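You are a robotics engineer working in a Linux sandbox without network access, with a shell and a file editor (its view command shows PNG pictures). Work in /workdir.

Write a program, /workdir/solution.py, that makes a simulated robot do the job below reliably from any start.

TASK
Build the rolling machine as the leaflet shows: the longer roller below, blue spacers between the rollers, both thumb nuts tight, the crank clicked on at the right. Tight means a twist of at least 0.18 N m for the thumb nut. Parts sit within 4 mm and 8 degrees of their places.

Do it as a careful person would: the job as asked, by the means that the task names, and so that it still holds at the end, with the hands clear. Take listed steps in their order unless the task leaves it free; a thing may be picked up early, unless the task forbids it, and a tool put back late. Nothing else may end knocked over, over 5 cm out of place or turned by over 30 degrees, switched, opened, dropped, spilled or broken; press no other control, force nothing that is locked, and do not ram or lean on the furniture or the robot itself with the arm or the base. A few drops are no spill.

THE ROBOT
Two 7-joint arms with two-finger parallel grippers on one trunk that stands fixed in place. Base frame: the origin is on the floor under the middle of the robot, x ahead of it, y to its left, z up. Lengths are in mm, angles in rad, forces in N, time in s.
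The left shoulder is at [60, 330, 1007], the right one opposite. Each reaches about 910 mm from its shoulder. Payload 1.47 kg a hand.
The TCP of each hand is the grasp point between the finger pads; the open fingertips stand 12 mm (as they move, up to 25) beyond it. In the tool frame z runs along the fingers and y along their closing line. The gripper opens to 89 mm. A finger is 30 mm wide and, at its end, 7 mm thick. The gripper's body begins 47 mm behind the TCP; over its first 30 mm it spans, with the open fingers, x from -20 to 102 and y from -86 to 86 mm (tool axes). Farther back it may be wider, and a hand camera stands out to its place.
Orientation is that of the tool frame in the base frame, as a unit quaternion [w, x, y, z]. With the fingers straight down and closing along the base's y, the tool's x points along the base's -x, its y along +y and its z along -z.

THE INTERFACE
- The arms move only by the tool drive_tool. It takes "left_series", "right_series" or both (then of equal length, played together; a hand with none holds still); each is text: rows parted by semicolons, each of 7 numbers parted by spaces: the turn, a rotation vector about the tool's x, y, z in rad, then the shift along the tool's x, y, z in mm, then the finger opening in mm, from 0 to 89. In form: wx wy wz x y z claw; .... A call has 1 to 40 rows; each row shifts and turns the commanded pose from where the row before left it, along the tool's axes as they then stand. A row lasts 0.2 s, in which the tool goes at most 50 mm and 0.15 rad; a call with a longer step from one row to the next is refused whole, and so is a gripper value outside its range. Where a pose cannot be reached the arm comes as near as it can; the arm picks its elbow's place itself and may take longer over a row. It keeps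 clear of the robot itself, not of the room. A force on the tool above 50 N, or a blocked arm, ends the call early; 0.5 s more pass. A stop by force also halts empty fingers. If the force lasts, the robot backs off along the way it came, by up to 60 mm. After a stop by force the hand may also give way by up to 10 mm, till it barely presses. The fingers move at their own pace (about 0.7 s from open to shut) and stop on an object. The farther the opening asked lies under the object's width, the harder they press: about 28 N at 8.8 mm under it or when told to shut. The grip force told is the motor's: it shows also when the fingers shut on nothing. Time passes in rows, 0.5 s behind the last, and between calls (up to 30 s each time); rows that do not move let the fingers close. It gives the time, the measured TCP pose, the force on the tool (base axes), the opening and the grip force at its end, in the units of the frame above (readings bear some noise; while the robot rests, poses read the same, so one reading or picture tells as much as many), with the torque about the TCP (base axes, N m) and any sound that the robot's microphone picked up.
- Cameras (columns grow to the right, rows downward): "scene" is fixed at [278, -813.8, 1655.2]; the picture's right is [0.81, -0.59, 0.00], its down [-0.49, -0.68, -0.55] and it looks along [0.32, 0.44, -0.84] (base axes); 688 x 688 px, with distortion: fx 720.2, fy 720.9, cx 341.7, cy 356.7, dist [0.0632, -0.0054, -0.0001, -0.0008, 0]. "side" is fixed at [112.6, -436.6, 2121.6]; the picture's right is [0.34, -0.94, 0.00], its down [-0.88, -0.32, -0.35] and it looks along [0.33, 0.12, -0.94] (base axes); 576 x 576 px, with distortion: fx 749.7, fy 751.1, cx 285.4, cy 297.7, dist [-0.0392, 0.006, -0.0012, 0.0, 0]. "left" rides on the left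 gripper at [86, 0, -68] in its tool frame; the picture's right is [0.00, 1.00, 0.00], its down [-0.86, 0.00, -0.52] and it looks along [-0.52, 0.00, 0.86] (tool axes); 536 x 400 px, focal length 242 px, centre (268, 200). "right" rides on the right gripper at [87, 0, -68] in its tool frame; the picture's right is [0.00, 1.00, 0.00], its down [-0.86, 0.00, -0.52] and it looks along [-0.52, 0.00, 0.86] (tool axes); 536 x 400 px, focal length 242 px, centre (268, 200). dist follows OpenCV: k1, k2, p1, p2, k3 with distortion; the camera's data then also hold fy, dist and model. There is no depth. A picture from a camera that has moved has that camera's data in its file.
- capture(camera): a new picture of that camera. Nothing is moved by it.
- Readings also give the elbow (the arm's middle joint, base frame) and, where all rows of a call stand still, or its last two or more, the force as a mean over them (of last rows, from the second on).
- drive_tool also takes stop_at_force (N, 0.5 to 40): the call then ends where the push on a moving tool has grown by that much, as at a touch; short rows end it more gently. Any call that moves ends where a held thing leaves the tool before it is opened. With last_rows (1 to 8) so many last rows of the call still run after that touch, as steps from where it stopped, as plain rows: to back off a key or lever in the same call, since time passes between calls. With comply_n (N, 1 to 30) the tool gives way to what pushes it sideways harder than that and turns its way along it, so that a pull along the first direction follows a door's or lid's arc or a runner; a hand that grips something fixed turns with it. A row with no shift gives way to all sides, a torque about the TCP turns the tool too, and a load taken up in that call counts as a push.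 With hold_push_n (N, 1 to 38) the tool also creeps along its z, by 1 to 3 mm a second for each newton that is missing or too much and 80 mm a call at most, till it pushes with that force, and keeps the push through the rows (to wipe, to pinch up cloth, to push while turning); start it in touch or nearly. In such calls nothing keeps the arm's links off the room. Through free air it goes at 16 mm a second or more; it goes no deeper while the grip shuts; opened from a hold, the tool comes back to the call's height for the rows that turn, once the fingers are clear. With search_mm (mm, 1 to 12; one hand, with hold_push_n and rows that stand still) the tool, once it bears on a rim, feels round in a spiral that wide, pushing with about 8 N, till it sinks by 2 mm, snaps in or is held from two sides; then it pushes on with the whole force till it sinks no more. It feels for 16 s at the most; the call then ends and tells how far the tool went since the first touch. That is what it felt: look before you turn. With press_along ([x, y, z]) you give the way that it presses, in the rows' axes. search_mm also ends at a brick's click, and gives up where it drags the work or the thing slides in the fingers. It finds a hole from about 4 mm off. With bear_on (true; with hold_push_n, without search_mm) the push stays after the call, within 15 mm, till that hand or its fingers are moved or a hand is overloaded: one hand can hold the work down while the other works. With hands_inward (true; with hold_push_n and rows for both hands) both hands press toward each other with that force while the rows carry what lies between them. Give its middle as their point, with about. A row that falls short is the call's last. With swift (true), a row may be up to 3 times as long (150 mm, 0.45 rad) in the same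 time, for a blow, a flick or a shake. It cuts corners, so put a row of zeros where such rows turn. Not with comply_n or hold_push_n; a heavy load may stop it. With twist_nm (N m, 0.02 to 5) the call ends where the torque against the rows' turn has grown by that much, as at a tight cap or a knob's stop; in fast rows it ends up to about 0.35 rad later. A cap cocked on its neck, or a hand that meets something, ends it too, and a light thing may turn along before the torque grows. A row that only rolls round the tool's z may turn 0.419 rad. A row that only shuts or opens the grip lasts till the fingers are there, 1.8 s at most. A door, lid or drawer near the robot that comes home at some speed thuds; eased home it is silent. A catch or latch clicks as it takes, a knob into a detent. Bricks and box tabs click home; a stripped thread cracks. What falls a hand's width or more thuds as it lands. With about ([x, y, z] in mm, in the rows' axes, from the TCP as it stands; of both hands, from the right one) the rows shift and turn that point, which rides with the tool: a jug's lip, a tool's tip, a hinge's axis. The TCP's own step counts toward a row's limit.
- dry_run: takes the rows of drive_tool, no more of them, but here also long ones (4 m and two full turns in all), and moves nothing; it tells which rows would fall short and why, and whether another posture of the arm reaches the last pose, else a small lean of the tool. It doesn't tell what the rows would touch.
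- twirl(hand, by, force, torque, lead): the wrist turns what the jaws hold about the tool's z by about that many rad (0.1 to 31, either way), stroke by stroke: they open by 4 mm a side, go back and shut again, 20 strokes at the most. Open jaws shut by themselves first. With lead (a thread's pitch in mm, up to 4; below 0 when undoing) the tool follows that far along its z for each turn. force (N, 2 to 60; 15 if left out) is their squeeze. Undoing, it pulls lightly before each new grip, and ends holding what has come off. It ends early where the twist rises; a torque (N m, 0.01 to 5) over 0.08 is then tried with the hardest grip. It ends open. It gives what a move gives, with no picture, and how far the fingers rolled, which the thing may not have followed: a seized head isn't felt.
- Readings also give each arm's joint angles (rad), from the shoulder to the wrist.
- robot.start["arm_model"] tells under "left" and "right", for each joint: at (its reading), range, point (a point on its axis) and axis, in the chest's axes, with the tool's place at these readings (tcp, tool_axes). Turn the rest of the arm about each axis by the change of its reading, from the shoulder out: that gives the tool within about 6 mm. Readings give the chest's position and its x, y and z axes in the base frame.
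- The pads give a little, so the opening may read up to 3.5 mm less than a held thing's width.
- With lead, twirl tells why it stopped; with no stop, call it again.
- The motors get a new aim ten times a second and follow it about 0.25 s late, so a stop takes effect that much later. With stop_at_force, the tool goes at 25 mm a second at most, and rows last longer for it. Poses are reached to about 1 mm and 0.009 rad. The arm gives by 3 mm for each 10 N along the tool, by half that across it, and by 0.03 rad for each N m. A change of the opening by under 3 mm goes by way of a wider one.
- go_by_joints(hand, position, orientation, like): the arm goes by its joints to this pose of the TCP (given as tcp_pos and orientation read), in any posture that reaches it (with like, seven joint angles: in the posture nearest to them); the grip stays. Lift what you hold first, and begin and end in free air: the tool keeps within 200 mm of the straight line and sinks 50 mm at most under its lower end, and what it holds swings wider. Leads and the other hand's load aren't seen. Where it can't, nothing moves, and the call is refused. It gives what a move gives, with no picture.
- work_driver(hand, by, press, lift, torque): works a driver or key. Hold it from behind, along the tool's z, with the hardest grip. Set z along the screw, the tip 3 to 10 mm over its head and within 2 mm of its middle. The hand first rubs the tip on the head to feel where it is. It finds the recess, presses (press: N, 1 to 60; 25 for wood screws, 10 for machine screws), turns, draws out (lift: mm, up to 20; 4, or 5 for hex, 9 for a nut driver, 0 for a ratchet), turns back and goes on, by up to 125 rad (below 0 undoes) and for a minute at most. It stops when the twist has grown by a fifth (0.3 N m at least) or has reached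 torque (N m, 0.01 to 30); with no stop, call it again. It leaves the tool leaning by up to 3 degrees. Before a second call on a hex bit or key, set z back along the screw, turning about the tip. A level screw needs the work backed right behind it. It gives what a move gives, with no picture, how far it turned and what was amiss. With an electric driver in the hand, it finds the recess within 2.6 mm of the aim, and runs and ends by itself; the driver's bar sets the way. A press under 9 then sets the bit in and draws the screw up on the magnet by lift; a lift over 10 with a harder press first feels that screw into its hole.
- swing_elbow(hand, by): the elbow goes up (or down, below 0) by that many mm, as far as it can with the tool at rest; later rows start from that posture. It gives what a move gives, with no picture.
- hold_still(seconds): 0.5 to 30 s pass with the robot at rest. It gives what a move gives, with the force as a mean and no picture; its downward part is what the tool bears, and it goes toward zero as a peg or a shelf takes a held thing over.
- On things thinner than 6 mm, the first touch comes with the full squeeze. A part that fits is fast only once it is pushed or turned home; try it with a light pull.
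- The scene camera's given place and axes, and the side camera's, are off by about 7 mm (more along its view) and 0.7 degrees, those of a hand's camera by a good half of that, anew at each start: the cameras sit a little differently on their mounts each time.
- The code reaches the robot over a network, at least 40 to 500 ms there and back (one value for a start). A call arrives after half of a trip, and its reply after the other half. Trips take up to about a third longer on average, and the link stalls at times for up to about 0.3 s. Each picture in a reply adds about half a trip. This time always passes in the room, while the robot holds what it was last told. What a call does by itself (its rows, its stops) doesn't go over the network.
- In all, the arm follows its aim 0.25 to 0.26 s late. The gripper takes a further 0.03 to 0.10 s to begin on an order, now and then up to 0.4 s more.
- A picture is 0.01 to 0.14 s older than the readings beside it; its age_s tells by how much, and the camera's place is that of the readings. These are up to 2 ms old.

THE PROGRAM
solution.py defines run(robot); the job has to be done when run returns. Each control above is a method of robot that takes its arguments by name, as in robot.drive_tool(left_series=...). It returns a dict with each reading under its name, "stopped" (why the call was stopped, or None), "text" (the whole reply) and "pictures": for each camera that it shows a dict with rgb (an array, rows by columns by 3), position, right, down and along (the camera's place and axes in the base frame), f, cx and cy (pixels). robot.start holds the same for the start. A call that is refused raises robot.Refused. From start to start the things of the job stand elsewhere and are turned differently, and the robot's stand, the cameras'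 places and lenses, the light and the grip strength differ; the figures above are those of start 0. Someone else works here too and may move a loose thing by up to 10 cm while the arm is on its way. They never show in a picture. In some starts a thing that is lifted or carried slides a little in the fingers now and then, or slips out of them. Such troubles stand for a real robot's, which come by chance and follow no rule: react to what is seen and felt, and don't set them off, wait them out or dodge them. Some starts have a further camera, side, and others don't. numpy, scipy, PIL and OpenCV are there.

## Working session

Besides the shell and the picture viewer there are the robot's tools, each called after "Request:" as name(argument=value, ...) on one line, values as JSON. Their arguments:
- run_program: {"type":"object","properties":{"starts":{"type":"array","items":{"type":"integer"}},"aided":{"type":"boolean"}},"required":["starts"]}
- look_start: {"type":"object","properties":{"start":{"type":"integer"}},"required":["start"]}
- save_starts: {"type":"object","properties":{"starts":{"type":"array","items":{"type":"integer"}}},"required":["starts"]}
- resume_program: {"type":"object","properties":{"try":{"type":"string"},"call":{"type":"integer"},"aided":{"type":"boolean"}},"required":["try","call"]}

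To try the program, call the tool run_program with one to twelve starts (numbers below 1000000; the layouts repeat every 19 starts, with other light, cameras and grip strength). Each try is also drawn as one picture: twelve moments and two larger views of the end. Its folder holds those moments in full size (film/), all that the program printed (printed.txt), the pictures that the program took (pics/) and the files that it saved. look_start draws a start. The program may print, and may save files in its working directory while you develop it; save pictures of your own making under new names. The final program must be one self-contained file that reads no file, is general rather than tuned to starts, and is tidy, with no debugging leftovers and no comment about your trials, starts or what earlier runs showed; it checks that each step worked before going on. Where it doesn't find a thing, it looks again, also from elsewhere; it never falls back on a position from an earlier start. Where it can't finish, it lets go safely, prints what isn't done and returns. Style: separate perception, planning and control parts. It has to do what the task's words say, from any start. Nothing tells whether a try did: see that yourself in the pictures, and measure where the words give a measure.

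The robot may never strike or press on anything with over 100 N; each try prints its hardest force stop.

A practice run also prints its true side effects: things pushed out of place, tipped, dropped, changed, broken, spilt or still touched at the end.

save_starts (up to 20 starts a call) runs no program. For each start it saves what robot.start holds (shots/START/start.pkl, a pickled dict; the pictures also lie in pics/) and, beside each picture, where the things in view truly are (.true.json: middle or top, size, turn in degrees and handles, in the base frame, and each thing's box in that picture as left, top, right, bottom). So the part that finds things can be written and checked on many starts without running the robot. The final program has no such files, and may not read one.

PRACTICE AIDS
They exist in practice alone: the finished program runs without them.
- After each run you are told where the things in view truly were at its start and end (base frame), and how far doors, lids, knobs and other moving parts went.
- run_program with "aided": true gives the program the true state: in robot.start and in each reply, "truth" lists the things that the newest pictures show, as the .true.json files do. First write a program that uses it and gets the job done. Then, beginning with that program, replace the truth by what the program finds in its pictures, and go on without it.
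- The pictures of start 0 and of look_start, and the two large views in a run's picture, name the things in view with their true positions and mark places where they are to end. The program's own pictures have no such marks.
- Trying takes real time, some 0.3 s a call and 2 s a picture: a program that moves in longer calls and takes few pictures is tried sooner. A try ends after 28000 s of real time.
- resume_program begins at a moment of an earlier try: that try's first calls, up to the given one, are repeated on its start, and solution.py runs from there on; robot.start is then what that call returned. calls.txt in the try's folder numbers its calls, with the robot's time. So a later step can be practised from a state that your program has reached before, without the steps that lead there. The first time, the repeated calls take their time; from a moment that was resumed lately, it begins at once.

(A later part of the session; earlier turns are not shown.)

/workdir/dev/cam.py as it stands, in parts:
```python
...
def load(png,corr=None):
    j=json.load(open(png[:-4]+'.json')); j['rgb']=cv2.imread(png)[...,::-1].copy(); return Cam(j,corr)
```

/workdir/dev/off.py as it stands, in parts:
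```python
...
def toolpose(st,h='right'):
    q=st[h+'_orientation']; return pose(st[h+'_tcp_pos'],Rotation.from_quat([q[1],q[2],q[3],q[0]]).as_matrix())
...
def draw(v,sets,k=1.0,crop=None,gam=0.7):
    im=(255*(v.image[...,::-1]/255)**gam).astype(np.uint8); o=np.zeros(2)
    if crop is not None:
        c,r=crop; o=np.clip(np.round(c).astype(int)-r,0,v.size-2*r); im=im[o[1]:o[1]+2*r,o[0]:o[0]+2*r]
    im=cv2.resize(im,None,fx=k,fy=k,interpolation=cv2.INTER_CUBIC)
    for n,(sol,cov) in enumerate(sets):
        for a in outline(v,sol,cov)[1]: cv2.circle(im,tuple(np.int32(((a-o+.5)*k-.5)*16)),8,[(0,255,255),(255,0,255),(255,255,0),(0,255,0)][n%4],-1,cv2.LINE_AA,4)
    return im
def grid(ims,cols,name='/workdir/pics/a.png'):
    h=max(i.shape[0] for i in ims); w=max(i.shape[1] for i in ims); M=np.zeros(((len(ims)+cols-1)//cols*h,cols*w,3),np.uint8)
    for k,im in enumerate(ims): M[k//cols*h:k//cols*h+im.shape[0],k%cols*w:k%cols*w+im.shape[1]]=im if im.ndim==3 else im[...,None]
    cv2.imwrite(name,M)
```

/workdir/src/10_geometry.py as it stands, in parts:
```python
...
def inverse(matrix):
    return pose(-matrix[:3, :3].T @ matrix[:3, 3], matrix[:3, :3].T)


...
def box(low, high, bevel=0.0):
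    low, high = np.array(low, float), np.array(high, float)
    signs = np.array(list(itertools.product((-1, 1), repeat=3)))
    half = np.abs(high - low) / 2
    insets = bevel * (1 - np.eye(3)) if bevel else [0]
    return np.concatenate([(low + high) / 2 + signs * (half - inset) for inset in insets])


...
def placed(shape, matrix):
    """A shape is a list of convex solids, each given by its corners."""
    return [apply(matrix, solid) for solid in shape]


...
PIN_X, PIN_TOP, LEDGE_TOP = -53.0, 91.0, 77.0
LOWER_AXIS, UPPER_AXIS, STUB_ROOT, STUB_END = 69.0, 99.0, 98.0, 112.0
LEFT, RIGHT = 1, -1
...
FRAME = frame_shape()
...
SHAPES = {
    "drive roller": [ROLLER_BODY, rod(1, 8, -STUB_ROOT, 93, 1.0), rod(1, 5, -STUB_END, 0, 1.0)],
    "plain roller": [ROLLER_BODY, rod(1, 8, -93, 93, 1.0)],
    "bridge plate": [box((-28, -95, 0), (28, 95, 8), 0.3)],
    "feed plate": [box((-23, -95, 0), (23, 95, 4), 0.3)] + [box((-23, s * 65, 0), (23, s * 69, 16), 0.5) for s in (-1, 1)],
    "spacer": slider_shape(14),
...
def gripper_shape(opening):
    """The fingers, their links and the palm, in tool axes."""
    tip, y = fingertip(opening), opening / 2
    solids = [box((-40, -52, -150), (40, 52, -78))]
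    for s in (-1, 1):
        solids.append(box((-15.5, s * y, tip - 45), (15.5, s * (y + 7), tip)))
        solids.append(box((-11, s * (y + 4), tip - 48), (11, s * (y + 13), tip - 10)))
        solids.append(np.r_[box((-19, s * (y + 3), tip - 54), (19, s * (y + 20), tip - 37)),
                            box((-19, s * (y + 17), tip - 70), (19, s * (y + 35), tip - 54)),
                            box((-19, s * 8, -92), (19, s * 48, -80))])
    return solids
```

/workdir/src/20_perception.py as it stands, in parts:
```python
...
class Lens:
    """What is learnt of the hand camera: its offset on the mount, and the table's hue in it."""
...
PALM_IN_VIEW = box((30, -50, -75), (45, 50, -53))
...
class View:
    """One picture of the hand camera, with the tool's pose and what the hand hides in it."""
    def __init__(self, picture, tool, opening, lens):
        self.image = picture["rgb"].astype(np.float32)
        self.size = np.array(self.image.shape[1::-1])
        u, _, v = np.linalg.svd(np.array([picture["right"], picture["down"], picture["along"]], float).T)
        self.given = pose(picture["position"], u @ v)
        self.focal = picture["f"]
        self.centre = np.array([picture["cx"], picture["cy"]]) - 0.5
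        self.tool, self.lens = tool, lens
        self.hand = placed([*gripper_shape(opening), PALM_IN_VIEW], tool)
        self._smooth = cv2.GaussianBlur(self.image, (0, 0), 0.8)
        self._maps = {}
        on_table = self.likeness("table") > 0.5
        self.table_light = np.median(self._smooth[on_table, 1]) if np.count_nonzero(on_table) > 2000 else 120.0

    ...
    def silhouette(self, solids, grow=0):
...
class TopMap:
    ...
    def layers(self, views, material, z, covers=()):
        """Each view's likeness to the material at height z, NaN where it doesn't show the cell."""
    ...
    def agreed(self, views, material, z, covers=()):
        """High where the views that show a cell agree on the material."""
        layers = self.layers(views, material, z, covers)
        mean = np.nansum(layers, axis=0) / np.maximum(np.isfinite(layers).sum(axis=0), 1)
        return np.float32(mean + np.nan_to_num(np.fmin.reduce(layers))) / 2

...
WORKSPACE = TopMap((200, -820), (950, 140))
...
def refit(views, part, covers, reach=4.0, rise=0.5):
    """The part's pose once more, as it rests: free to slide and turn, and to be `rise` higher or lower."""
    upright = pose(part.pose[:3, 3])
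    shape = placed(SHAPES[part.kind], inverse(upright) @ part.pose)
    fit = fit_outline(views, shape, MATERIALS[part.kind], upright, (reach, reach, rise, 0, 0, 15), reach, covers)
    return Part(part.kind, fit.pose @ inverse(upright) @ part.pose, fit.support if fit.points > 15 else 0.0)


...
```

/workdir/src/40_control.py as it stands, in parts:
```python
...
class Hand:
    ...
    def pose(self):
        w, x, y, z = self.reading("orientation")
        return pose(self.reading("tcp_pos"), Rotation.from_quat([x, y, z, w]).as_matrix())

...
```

View /workdir/runs/008_start2/film.png

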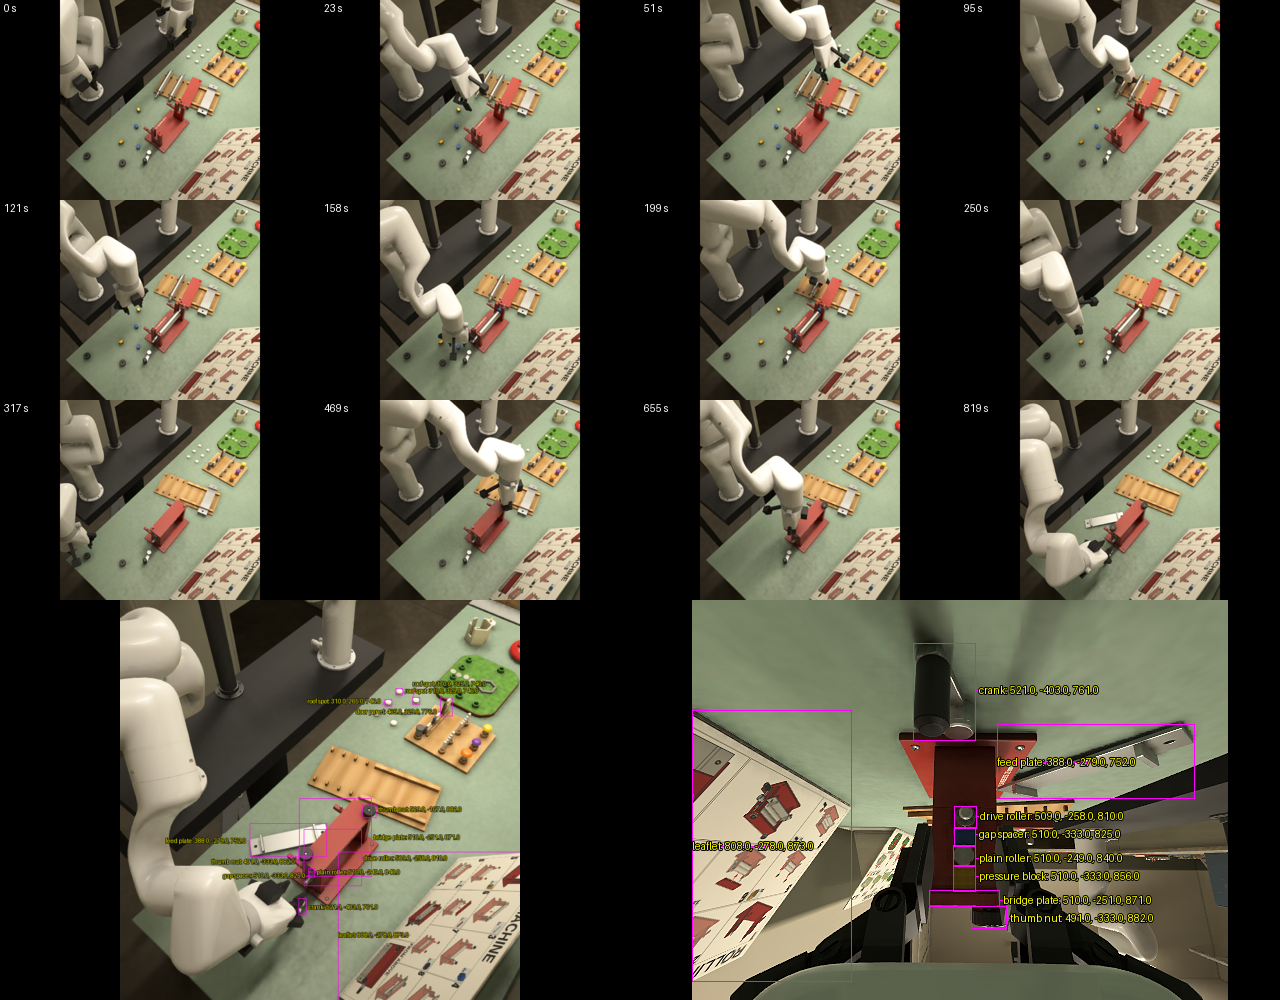

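```bash
cd /workdir && sed -n '107,142p' runs/008_start0/log.txt | cut -c1-230; echo; sed -n '/MARK 195/,/MARK 222/p' runs/008_start2/log.txt | grep -v "^left_\|^right_\|^time\|^chest\|^right j" | tail -22 | cut -c1-420; python3 dev/crop.py 2>&1 | tail -1; cat dev/crop.py dev/off.py
```

```text
STEP slider (spacer -1)
      #77 drive_tool 10  t 136.50 (532.70 -529.20 934.10) F (-0.20 0.20 -0.40) M (-0.04 -0.01 0.00) w 52.00 0.10 q [-0.1  0.2 -0.3  1.9  0.1  1.  -0.8]  
      #78 drive_tool 4 {'stop_at_force': 10} t 140.30 (531.60 -528.10 856.80) F (-0.60 -0.20 0.40) M (-0.03 0.00 -0.01) w 52.00 0.20 q [-0.1  0.3 -0.3  2.   0.1  0.8 -0.9]  
      #79 SHOT 19
  seen 0.92 <[ 0.1 -0.4 -0.1] [0.  0.  0.7]>
    SHOW 8
      #80 drive_tool 3  t 141.70 (533.60 -529.00 802.90) F (-0.50 0.50 -0.50) M (0.01 0.03 0.01) w 52.00 0.10 q [-0.1  0.4 -0.3  2.1  0.2  0.7 -0.9]  
      #81 SHOT 20
  seen 0.91 <[-0.1  0.  -0.1] [0.  0.  0.5]>
    SHOW 9
      #82 drive_tool 1  t 143.40 (532.50 -529.20 795.10) F (-0.30 -0.10 -0.10) M (0.03 -0.02 0.00) w 32.40 0.10 q [-0.1  0.4 -0.3  2.1  0.2  0.7 -0.9]  
      #83 drive_tool 1  t 144.20 (532.40 -529.30 794.30) F (0.80 0.00 -0.20) M (0.02 -0.02 0.00) w 32.40 0.00 q [-0.1  0.4 -0.3  2.1  0.2  0.7 -0.9]  
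      #84 drive_tool 1  t 145.10 (533.20 -528.50 794.10) F (-0.20 0.10 1.00) M (-0.03 -0.02 0.00) w 32.40 0.00 q [-0.1  0.4 -0.3  2.1  0.2  0.7 -0.9]  
      #85 drive_tool 5 {'stop_at_force': 5} t 146.70 (532.80 -528.30 772.70) F (-0.40 0.20 0.50) M (-0.02 0.01 0.01) w 32.40 0.00 q [-0.1  0.5 -0.3  2.1  0.2  0.6 -0.9]  
      #86 drive_tool 1  t 147.50 (532.80 -528.40 771.50) F (0.20 -0.20 -0.10) M (-0.01 0.04 0.01) w 32.40 0.10 q [-0.1  0.5 -0.3  2.1  0.2  0.6 -0.9]  
      #87 drive_tool 1  t 148.70 (532.80 -528.40 771.50) F (0.70 -0.30 1.30) M (0.02 -0.02 0.01) w 13.90 27.50 q [-0.1  0.5 -0.3  2.1  0.2  0.6 -0.9]  
  gripped 13.90 <[-0.3 -0.1  0.2] [-0.1 -0.1 -0.1]>
      #88 drive_tool 4  t 150.10 (531.20 -527.90 801.20) F (-1.00 1.10 0.50) M (-0.01 -0.03 -0.03) w 13.90 27.90 q [-0.1  0.4 -0.3  2.1  0.2  0.7 -0.9]  
      #89 drive_tool 9  t 153.00 (609.60 -380.60 939.30) F (0.80 -1.00 -0.40) M (0.01 -0.01 0.04) w 0.00 23.20 q [ 0.1  0.3 -0.2  1.7  0.1  1.1 -0.1] stopped in row 9 (right hand): the held thing left the tool; the commanded pose 
      #90 drive_tool 1 {'stop_at_force': 10} t 154.30 (609.80 -382.40 921.00) F (0.50 0.40 -0.30) M (-0.02 0.02 -0.01) w 0.00 22.30 q [ 0.1  0.3 -0.2  1.8  0.1  1.1 -0.1]  
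      #91 SHOT 21
  in hand 0.00 0 <[0. 0. 0.] [0. 0. 0.]>
  frame 0.92 358 <[-0.   0.2  0.2] [0.  0.  0.1]>
    SHOW 10
      #92 drive_tool 2  t 155.80 (608.90 -382.80 900.00) F (-0.10 -0.40 1.10) M (-0.04 -0.02 -0.01) w 0.00 22.80 q [ 0.1  0.3 -0.2  1.8  0.1  1.  -0.2]  
      #93 drive_tool 1  t 156.60 (609.70 -382.10 898.70) F (0.10 -0.30 -0.10) M (0.00 0.01 -0.02) w 0.00 22.30 q [ 0.1  0.3 -0.2  1.8  0.1  1.  -0.2]  
      #94 drive_tool 1  t 157.40 (610.20 -381.10 899.10) F (-0.10 -0.50 0.80) M (-0.01 0.00 -0.03) w 0.00 22.10 q [ 0.1  0.3 -0.2  1.8  0.1  1.  -0.2]  
      #95 drive_tool 1  t 158.20 (610.20 -381.10 899.00) F (0.40 -0.20 0.30) M (0.00 -0.04 0.01) w 0.00 22.20 q [ 0.1  0.3 -0.2  1.8  0.1  1.  -0.1]  
  above <[ 0.3  0.8 -0.3] [ 0.   0.1 -0.3]>
      #96 drive_tool 6 {'stop_at_force': 10} t 160.00 (611.30 -382.20 892.20) F (0.00 0.60 0.70) M (0.00 -0.02 0.01) w 0.00 22.60 q [ 0.1  0.4 -0.2  1.8  0.1  1.  -0.2]  
  left 0.47
      #97 drive_tool 1  t 161.00 (611.30 -382.20 892.20) F (-0.20 0.10 0.70) M (-0.01 0.02 0.01) w 26.10 0.10 q [ 0.1  0.4 -0.2  1.8  0.1  1.  -0.2]  
      #98 drive_tool 3  t 162.20 (611.00 -381.50 931.70) F (0.10 -0.20 -0.10) M (0.01 -0.01 -0.01) w 26.10 0.10 q [ 0.1  0.3 -0.2  1.8  0.1  1.1 -0.1]  
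      #99 SHOT 22
    SHOW 11
MARK 99

      #208 drive_tool 4  t 327.20 (313.40 -569.90 797.70) F (0.70 -0.20 -0.10) M (-0.03 0.02 0.02) w 27.40 19.40 q [-0.7 -0.1 -0.   2.7 -0.   0.5  0.2]  
      #209 drive_tool 16  t 331.10 (531.90 -167.50 936.90) F (0.90 -0.20 0.60) M (-0.03 0.04 -0.03) w 27.40 19.90 q [-0.1  0.1  0.5  2.  -0.1  1.  -0.1]  
      #210 drive_tool 1 {'stop_at_force': 10} t 332.20 (529.90 -165.60 925.60) F (0.40 0.40 -0.50) M (0.01 0.01 -0.03) w 27.40 19.60 q [-0.1  0.1  0.5  2.  -0.1  1.  -0.1]  
      #211 SHOT 41
  in hand 0.88 40 <[1.7 0.2 0.2] [ 0.3 -1.2  0. ]>
  frame 1.00 177 <[ 0.  -0.3 -0.4] [ 0.   0.  -0.1]>
    SHOW 30
      #212 drive_tool 1  t 333.40 (528.60 -167.50 919.20) F (-1.10 0.00 -0.10) M (0.02 0.01 -0.03) w 27.40 19.50 q [-0.1  0.1  0.5  2.  -0.1  1.  -0.1]  
      #213 drive_tool 1  t 334.50 (528.60 -165.90 917.50) F (0.40 0.60 -0.20) M (-0.02 0.01 0.03) w 27.40 19.50 q [-0.1  0.1  0.5  2.  -0.1  1.  -0.1]  
      #214 drive_tool 1  t 335.30 (528.50 -165.90 918.50) F (1.10 -0.20 -0.80) M (-0.02 0.01 0.01) w 27.40 19.00 q [-0.1  0.1  0.5  2.  -0.1  1.  -0.1]  
      #215 drive_tool 1  t 336.10 (528.80 -167.00 917.70) F (0.00 -0.50 0.30) M (0.04 0.00 -0.06) w 27.40 20.00 q [-0.1  0.1  0.5  2.1 -0.1  0.9 -0.1]  
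  above <[-0.  -0.2 -0.4] [-0.  -0.1  0.2]>
      #216 drive_tool 9 {'stop_at_force': 4} t 338.50 (528.60 -166.60 914.40) F (0.40 -0.80 -0.70) M (-0.02 -0.01 0.05) w 27.40 19.90 q [-0.1  0.1  0.5  2.1 -0.1  0.9 -0.1] stopped in row 9 (right hand): the force on the tool changed by as much as was asked; the commanded pose now lies on the row's line, as far along as the tool got {'stopped in row 9 (right hand)': "the force on the tool changed by as much as was as
  left 4.41
      #217 twirl 1 {'by': 31, 'lead': 1.0, 'torque': 0.25} t 399.80 (527.70 -167.70 911.50) F (-0.40 0.50 -0.30) M (-0.06 0.02 -0.04) w 42.40 0.10 q [ 0.3  0.1  0.1  2.1 -0.   0.9  2.6]  {'fingers rolled': 18.5, 'strokes': 7}
      #218 twirl 1 {'by': 31, 'lead': 1.0, 'torque': 0.25} t 468.90 (528.80 -166.20 908.10) F (-0.10 -1.00 -0.60) M (0.05 0.01 0.02) w 41.60 0.00 q [ 0.3  0.1  0.   2.1 -0.   0.9  2.6]  {'fingers rolled': 18.85, 'strokes': 7}
      #219 twirl 1 {'by': 31, 'lead': 1.0, 'torque': 0.25} t 501.50 (529.00 -166.60 907.40) F (-0.30 -0.60 0.00) M (-0.02 0.01 -0.03) w 42.10 0.20 q [ 0.2  0.1  0.2  2.1 -0.1  0.9  0. ] the twist at the wrist rose to the torque asked for {'fingers rolled': 3.211, 'strokes': 4}
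      #220 drive_tool 1  t 502.80 (529.00 -166.60 907.40) F (-0.40 0.60 0.30) M (-0.01 0.00 -0.02) w 39.10 0.10 q [ 0.2  0.1  0.2  2.1 -0.1  0.9  0. ]  
      #221 drive_tool 3  t 504.10 (529.00 -166.00 947.50) F (-0.80 0.00 0.40) M (-0.01 0.02 0.02) w 39.10 0.10 q [ 0.2  0.1  0.2  2.  -0.1  1.  -0. ]  
      #222 SHOT 42
    SHOW 31
MARK 222
IndexError: list index out of range
import sys,cv2,numpy as np
# crop.py run cols x0 y0 x1 y1 scale n1 n2 ...
r=sys.argv[1]; cols=int(sys.argv[2]); x0,y0,x1,y1=map(int,sys.argv[3:7]); k=float(sys.argv[7]); ims=[]
for n in sys.argv[8:]:
    d,n=(n.split(':') if ':' in n else (r,n))
    im=cv2.imread(f'/workdir/runs/{d}/show{int(n):03d}.jpg')[y0:y1,x0:x1]; im=cv2.resize(im,None,fx=k,fy=k,interpolation=cv2.INTER_AREA if k<1 else cv2.INTER_CUBIC); cv2.putText(im,(d[4:]+':' if d!=r else '')+n,(4,16),0,.6,(255,255,255),2); ims.append(im)
h,w=ims[0].shape[:2]; M=np.zeros(((len(ims)+cols-1)//cols*h,cols*w,3),np.uint8)
for k,im in enumerate(ims): M[k//cols*h:k//cols*h+h,k%cols*w:k%cols*w+w]=im
cv2.imwrite('/workdir/pics/a.png',M)
import sys,glob,pickle,time
sys.path.insert(0,'/workdir/dev')
import numpy as np
np.set_printoptions(suppress=True,linewidth=200,precision=2)
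for f in sorted(glob.glob('/workdir/src/*.py')): exec(compile(open(f).read(),f,'exec'))
def toolpose(st,h='right'):
    q=st[h+'_orientation']; return pose(st[h+'_tcp_pos'],Rotation.from_quat([q[1],q[2],q[3],q[0]]).as_matrix())
def views(path,lens):
    S=pickle.load(open(path,'rb'))
    return [View(s['pictures']['right'],toolpose(s['state']),s['state']['right_gripper_width'],lens) for s in S],S
def draw(v,sets,k=1.0,crop=None,gam=0.7):
    im=(255*(v.image[...,::-1]/255)**gam).astype(np.uint8); o=np.zeros(2)
    if crop is not None:
        c,r=crop; o=np.clip(np.round(c).astype(int)-r,0,v.size-2*r); im=im[o[1]:o[1]+2*r,o[0]:o[0]+2*r]
    im=cv2.resize(im,None,fx=k,fy=k,interpolation=cv2.INTER_CUBIC)
    for n,(sol,cov) in enumerate(sets):
        for a in outline(v,sol,cov)[1]: cv2.circle(im,tuple(np.int32(((a-o+.5)*k-.5)*16)),8,[(0,255,255),(255,0,255),(255,255,0),(0,255,0)][n%4],-1,cv2.LINE_AA,4)
    return im
def grid(ims,cols,name='/workdir/pics/a.png'):
    h=max(i.shape[0] for i in ims); w=max(i.shape[1] for i in ims); M=np.zeros(((len(ims)+cols-1)//cols*h,cols*w,3),np.uint8)
    for k,im in enumerate(ims): M[k//cols*h:k//cols*h+im.shape[0],k%cols*w:k%cols*w+im.shape[1]]=im if im.ndim==3 else im[...,None]
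    cv2.imwrite(name,M)
```

```bash
cd /workdir && cat runs/008_start0/printed.txt | tail -20 | cut -c1-400; grep -n "heard" runs/008_start0/log.txt | cut -c1-600; cat > dev/x2.py <<'E'
from off import *
ims=[]
for n in (56,57,59):
    s=pickle.load(open(f'/workdir/runs/008_start2/shot{n:03d}.pkl','rb'))
    im=(255*(s['pictures']['right']['rgb'][...,::-1]/255)**0.6).astype(np.uint8)
    ims.append(cv2.resize(im[100:340,170:370],None,fx=2.5,fy=2.5,interpolation=cv2.INTER_CUBIC))
grid(ims,3)
s=pickle.load(open(f'/workdir/runs/008_start0/shot022.pkl','rb'))
for k in (30,40):
    s=pickle.load(open(f'/workdir/runs/008_start0/shot0{k}.pkl','rb'))
    for t in s['truth']:
        if 'spacer' in t['name']: print(k,t)
E
cd dev && python3 x2.py
```

```text
 1047, in run
    getattr(builder, name)(*arguments)
    ~~~~~~~~~~~~~~~~~~~~~~^^^^^^^^^^^^
  File "solution.py", line 996, in nut
    grip, target = self.bring("thumb nut", end, (STUD_TOP + 3 - POST_TOP - 8) * Z)
                   ~~~~~~~~~~^^^^^^^^^^^^^^^^^^^^^^^^^^^^^^^^^^^^^^^^^^^^^^^^^^^^^
  File "solution.py", line 961, in bring
    grip, target = self.plan(part, self.frame @ seat(kind, end))
                   ~~~~~~~~~^^^^^^^^^^^^^^^^^^^^^^^^^^^^^^^^^^^^
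  File "solution.py", line 916, in plan
    raise Mishap(f"no grip on the {part.kind}")
<run_path>.Mishap: no grip on the thumb nut

125:      #89 drive_tool 9  t 153.00 (609.60 -380.60 939.30) F (0.80 -1.00 -0.40) M (0.01 -0.01 0.04) w 0.00 23.20 q [ 0.1  0.3 -0.2  1.7  0.1  1.1 -0.1] stopped in row 9 (right hand): the held thing left the tool; the commanded pose is now the measured one {'heard': 'thud', 'stopped in row 9 (right hand)': 'the held thing left the tool; the commanded pose is now the measured one'}
30 {'name': 'gap spacer', 'centre': [610.0, -217.0, 825.0], 'size': [14.0, 24.0, 14.0], 'yaw': -90.0, 'tilt': 1, 'foot_top_z': [818.0, 832.0]}
30 {'name': 'gap spacer', 'centre': [564.0, -469.0, 747.0], 'size': [14.0, 24.0, 14.0], 'yaw': -78.0, 'tilt': 0, 'foot_top_z': [740.0, 754.0]}
40 {'name': 'gap spacer', 'centre': [610.0, -217.0, 825.0], 'size': [14.0, 24.0, 14.0], 'yaw': -91.0, 'tilt': 1, 'foot_top_z': [818.0, 832.0]}
40 {'name': 'gap spacer', 'centre': [564.0, -469.0, 747.0], 'size': [14.0, 24.0, 14.0], 'yaw': -78.0, 'tilt': 0, 'foot_top_z': [740.0, 754.0]}
```

View /workdir/pics/a.png

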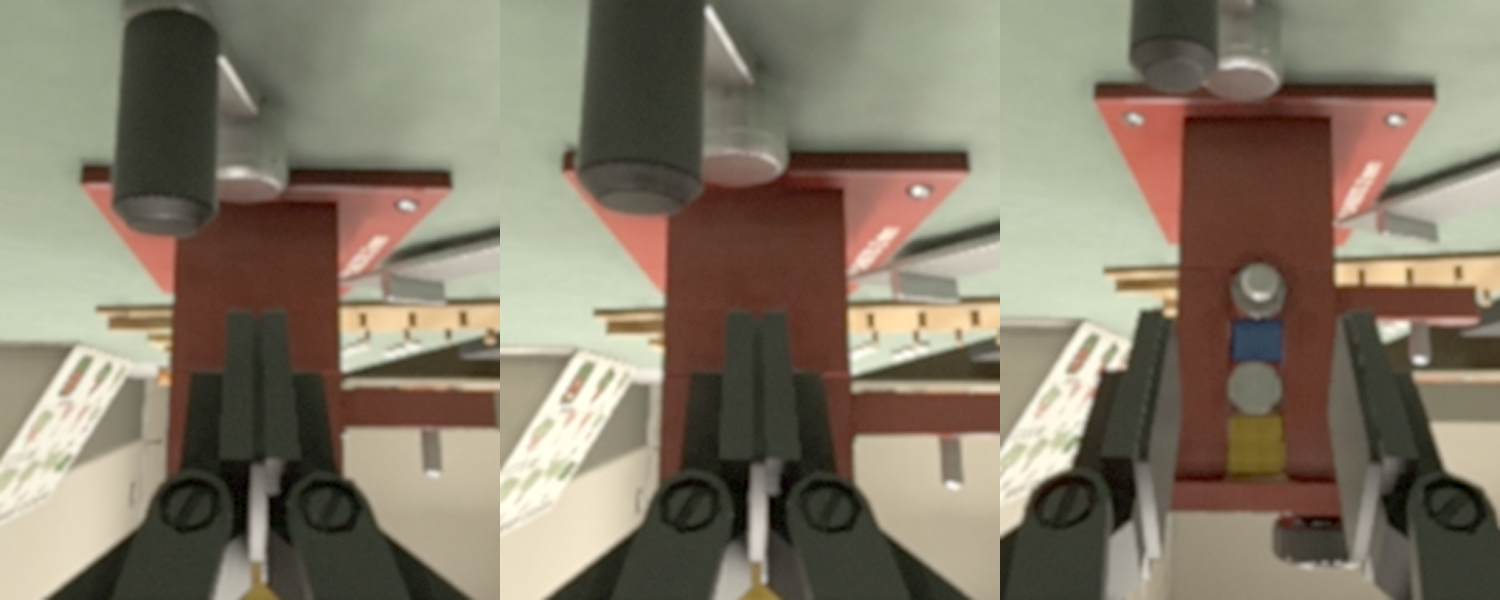

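```bash
cd /workdir && cat > dev/x3.py <<'E'
from off import *
st=pickle.load(open('/workdir/runs/008_start0/state030.pkl','rb')) if 0 else None
import os
f=sorted(glob.glob('/workdir/runs/008_start0/state*.pkl'))[1]; st=pickle.load(open(f,'rb'))
lens=Lens(**st['lens'][2]); frame=st['frame']
V=[]
for n in range(10):
    s=pickle.load(open(f'/workdir/runs/008_start0/shot{n:03d}.pkl','rb'))
    V.append(View(s['pictures']['right'],toolpose(s['state']),s['state']['right_gripper_width'],lens))
ims=[draw(v,[(placed(SHAPES['thumb nut'],pose((428,-658,740))),[])],0.7) for v in V]
views=[V[k] for k in (0,1,8,9,2,3)]
cov=[*placed(FRAME,frame),st['leaflet']]
val=WORKSPACE.agreed(views,'black',746,cov); g=np.nan_to_num(np.fmax.reduce(WORKSPACE.layers(views,'table',740,cov)),nan=.5)
for m in (val,g): ims.append(cv2.resize(np.uint8(255*m[::-1,::-1]),(375,280)))
grid(ims,4)
E
cd dev && python3 x3.py
```

```text
(no output)
```

View /workdir/pics/a.png

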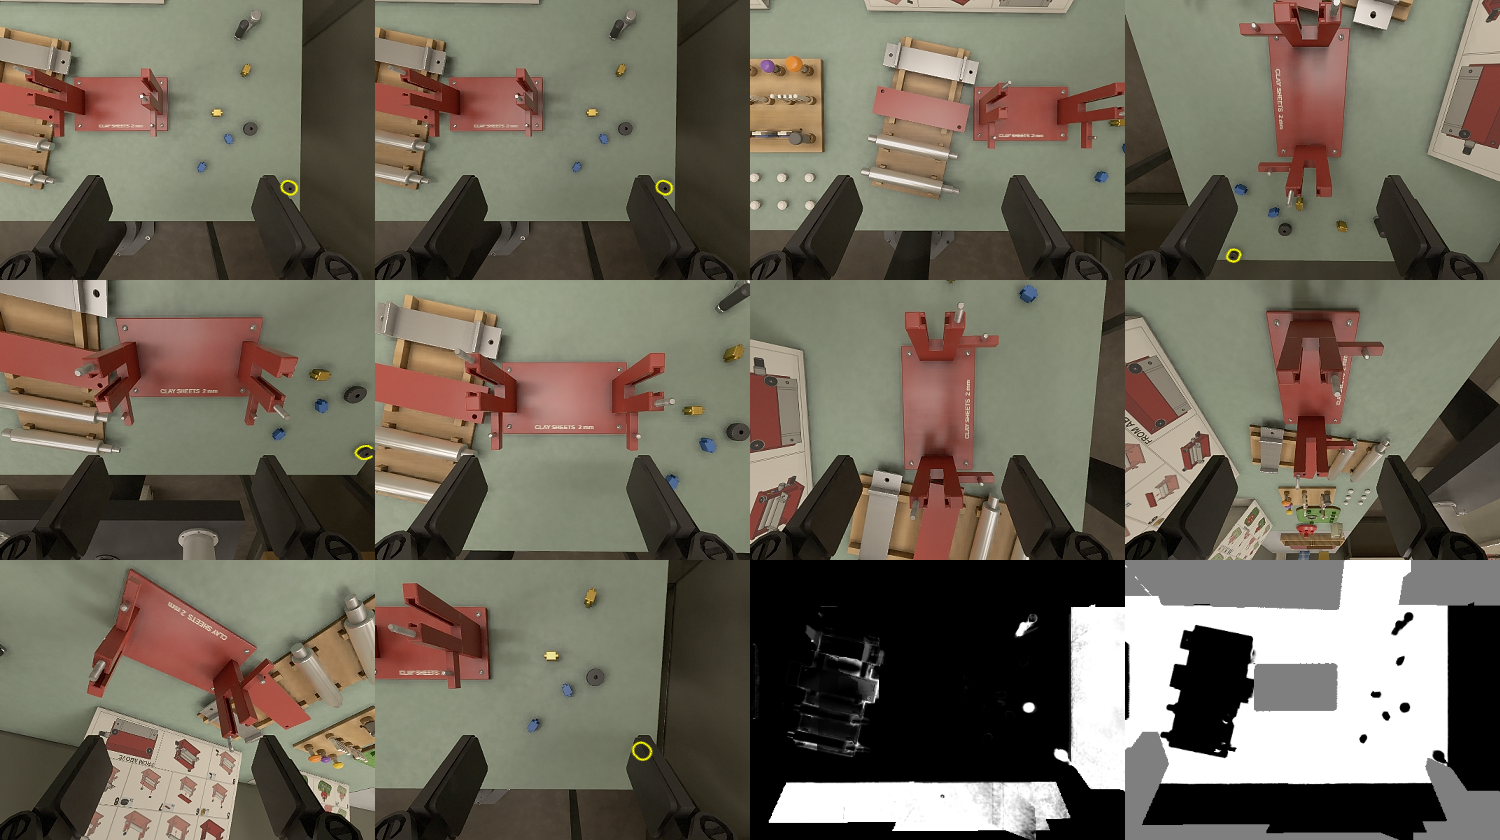

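```bash
cd /workdir && mkdir -p old && cp -r src old/src_v1 && python3 - <<'E'
import re
p='src/10_geometry.py'; s=open(p).read()
s=s.replace("LOWER_AXIS, UPPER_AXIS, STUB_ROOT, STUB_END = 69.0, 99.0, 98.0, 112.0","LOWER_AXIS, UPPER_AXIS, BRIDGE_SEAT = 70.0, 100.0, 126.5\nSTUB_ROOT, STUB_END = 98.0, 112.0")
s=s.replace("[box((-23, s * 65, 0), (23, s * 69, 16), 0.5) for s in (-1, 1)]","[box((-23, s * 63.5, 0), (23, s * 69.5, 16), 0.5) for s in (-1, 1)]")
s=s.replace("solids = [box((-40, -52, -150), (40, 52, -78))]","solids = [box((-46, -56, -260), (46, 56, -72))]")
open(p,'w').write(s)
p='src/20_perception.py'; s=open(p).read()
s=s.replace("self.hand = placed([*gripper_shape(opening), PALM_IN_VIEW], tool)","self.hand = placed([*gripper_shape(opening)[1:], PALM_IN_VIEW], tool)")
s=s.replace("""(reach, reach, rise, 0, 0, 15), reach, covers)
    return Part""","""(reach, reach, rise, 0, 0, yaw), reach, covers)
    return Part""")
s=s.replace("""    shape = placed(SHAPES[part.kind], inverse(upright) @ part.pose)
    fit =""","""    shape = placed(SHAPES[part.kind], inverse(upright) @ part.pose)
    yaw = 0 if part.kind == "thumb nut" else 15
    fit =""")
open(p,'w').write(s)
E
python3 - <<'E'
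import sys; sys.path.insert(0,'/workdir/dev')
from off import *
S=pickle.load(open('/workdir/runs/008_start2/shot059.pkl','rb'))
v=View(S['pictures']['right'],toolpose(S['state']),S['state']['right_gripper_width'],Lens())
m1=v.silhouette(v.hand); m2=v.silhouette(placed([box((-40,-52,-150),(40,52,-78))],v.tool))
print(m1.sum(),m2.sum(),(m2&~m1).sum())
st=pickle.load(open('/workdir/shots/0/start.pkl','rb')); print(st['arm_model']['right']['range'])
import json
for k in range(19):
    T={}
    for f in glob.glob(f'/workdir/shots/{k}/pics/*.true.json'):
        for t in json.load(open(f))['things']: T[(t['name'],tuple(t['centre']))]=t
    print(k,' '.join(f"{n[:5]}({c[0]:.0f},{c[1]:.0f})" for (n,c),t in sorted(T.items()) if n in('crank','thumb nut','feed plate','drive roller','parts rack','leaflet')))
E
```

```text
35318 0 0
[[-3.05433, 3.05433], [-2.02458, 2.05949], [-3.05433, 3.05433], [-0.05236, 3.15905], [-3.05433, 3.05433], [-1.65806, 3.10669], [-3.05433, 3.05433]]
0 crank(770,-568) drive(466,-67) feed (707,-109) parts(597,-85) thumb(428,-659) thumb(554,-575)
1 crank(614,-555) drive(503,-32) feed (745,-62) parts(634,-44) thumb(538,-602) thumb(539,-478)
2 crank(521,-412) drive(329,-52) feed (565,12) parts(455,-14) thumb(313,-571) thumb(454,-496)
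3 crank(692,-443) drive(436,-70) feed (668,6) parts(560,-25) thumb(460,-544) thumb(472,-496)
4 crank(780,-467) drive(533,8) feed (777,23) parts(664,21) thumb(591,-592) thumb(607,-443)
5 crank(664,-508) drive(487,-126) feed (718,-45) thumb(406,-625) thumb(486,-622)
6 crank(620,-522) drive(444,-39) feed (685,-4) thumb(422,-426) thumb(497,-521)
7 crank(600,-540) drive(427,15) feed (664,-41) parts(556,-11) thumb(339,-554) thumb(514,-418)
8 crank(640,-520) drive(424,-29) feed (667,0) parts(554,-9) thumb(375,-527) thumb(567,-441)
9 crank(561,-448) drive(390,3) feed (633,32) parts(521,23) thumb(421,-472) thumb(455,-568)
10 crank(734,-583) drive(363,-144) feed (603,-100) parts(492,-116) thumb(469,-597) thumb(479,-529)
11 crank(512,-523) drive(371,-117) feed (611,-70) parts(500,-87) thumb(383,-515) thumb(510,-630)
12 crank(688,-555) drive(460,-108) feed (705,-100) parts(592,-99) thumb(387,-635) thumb(509,-632)
13 crank(643,-477) drive(427,28) feed (658,-50) thumb(354,-579) thumb(438,-513)
14 crank(690,-454) drive(486,-83) feed (729,-105) thumb(475,-497) thumb(552,-532)
15 crank(619,-507) drive(426,-85) feed (654,2) parts(547,-34) thumb(491,-446) thumb(605,-584)
16 crank(553,-428) drive(372,-47) feed (616,-67) parts(504,-54) thumb(335,-557) thumb(382,-443)
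17 crank(739,-508) drive(411,-63) feed (653,-94) parts(542,-75) thumb(427,-581) thumb(538,-551)
18 crank(639,-432) drive(430,-16) feed (668,-72) parts(559,-42) thumb(410,-464) thumb(502,-527)
```

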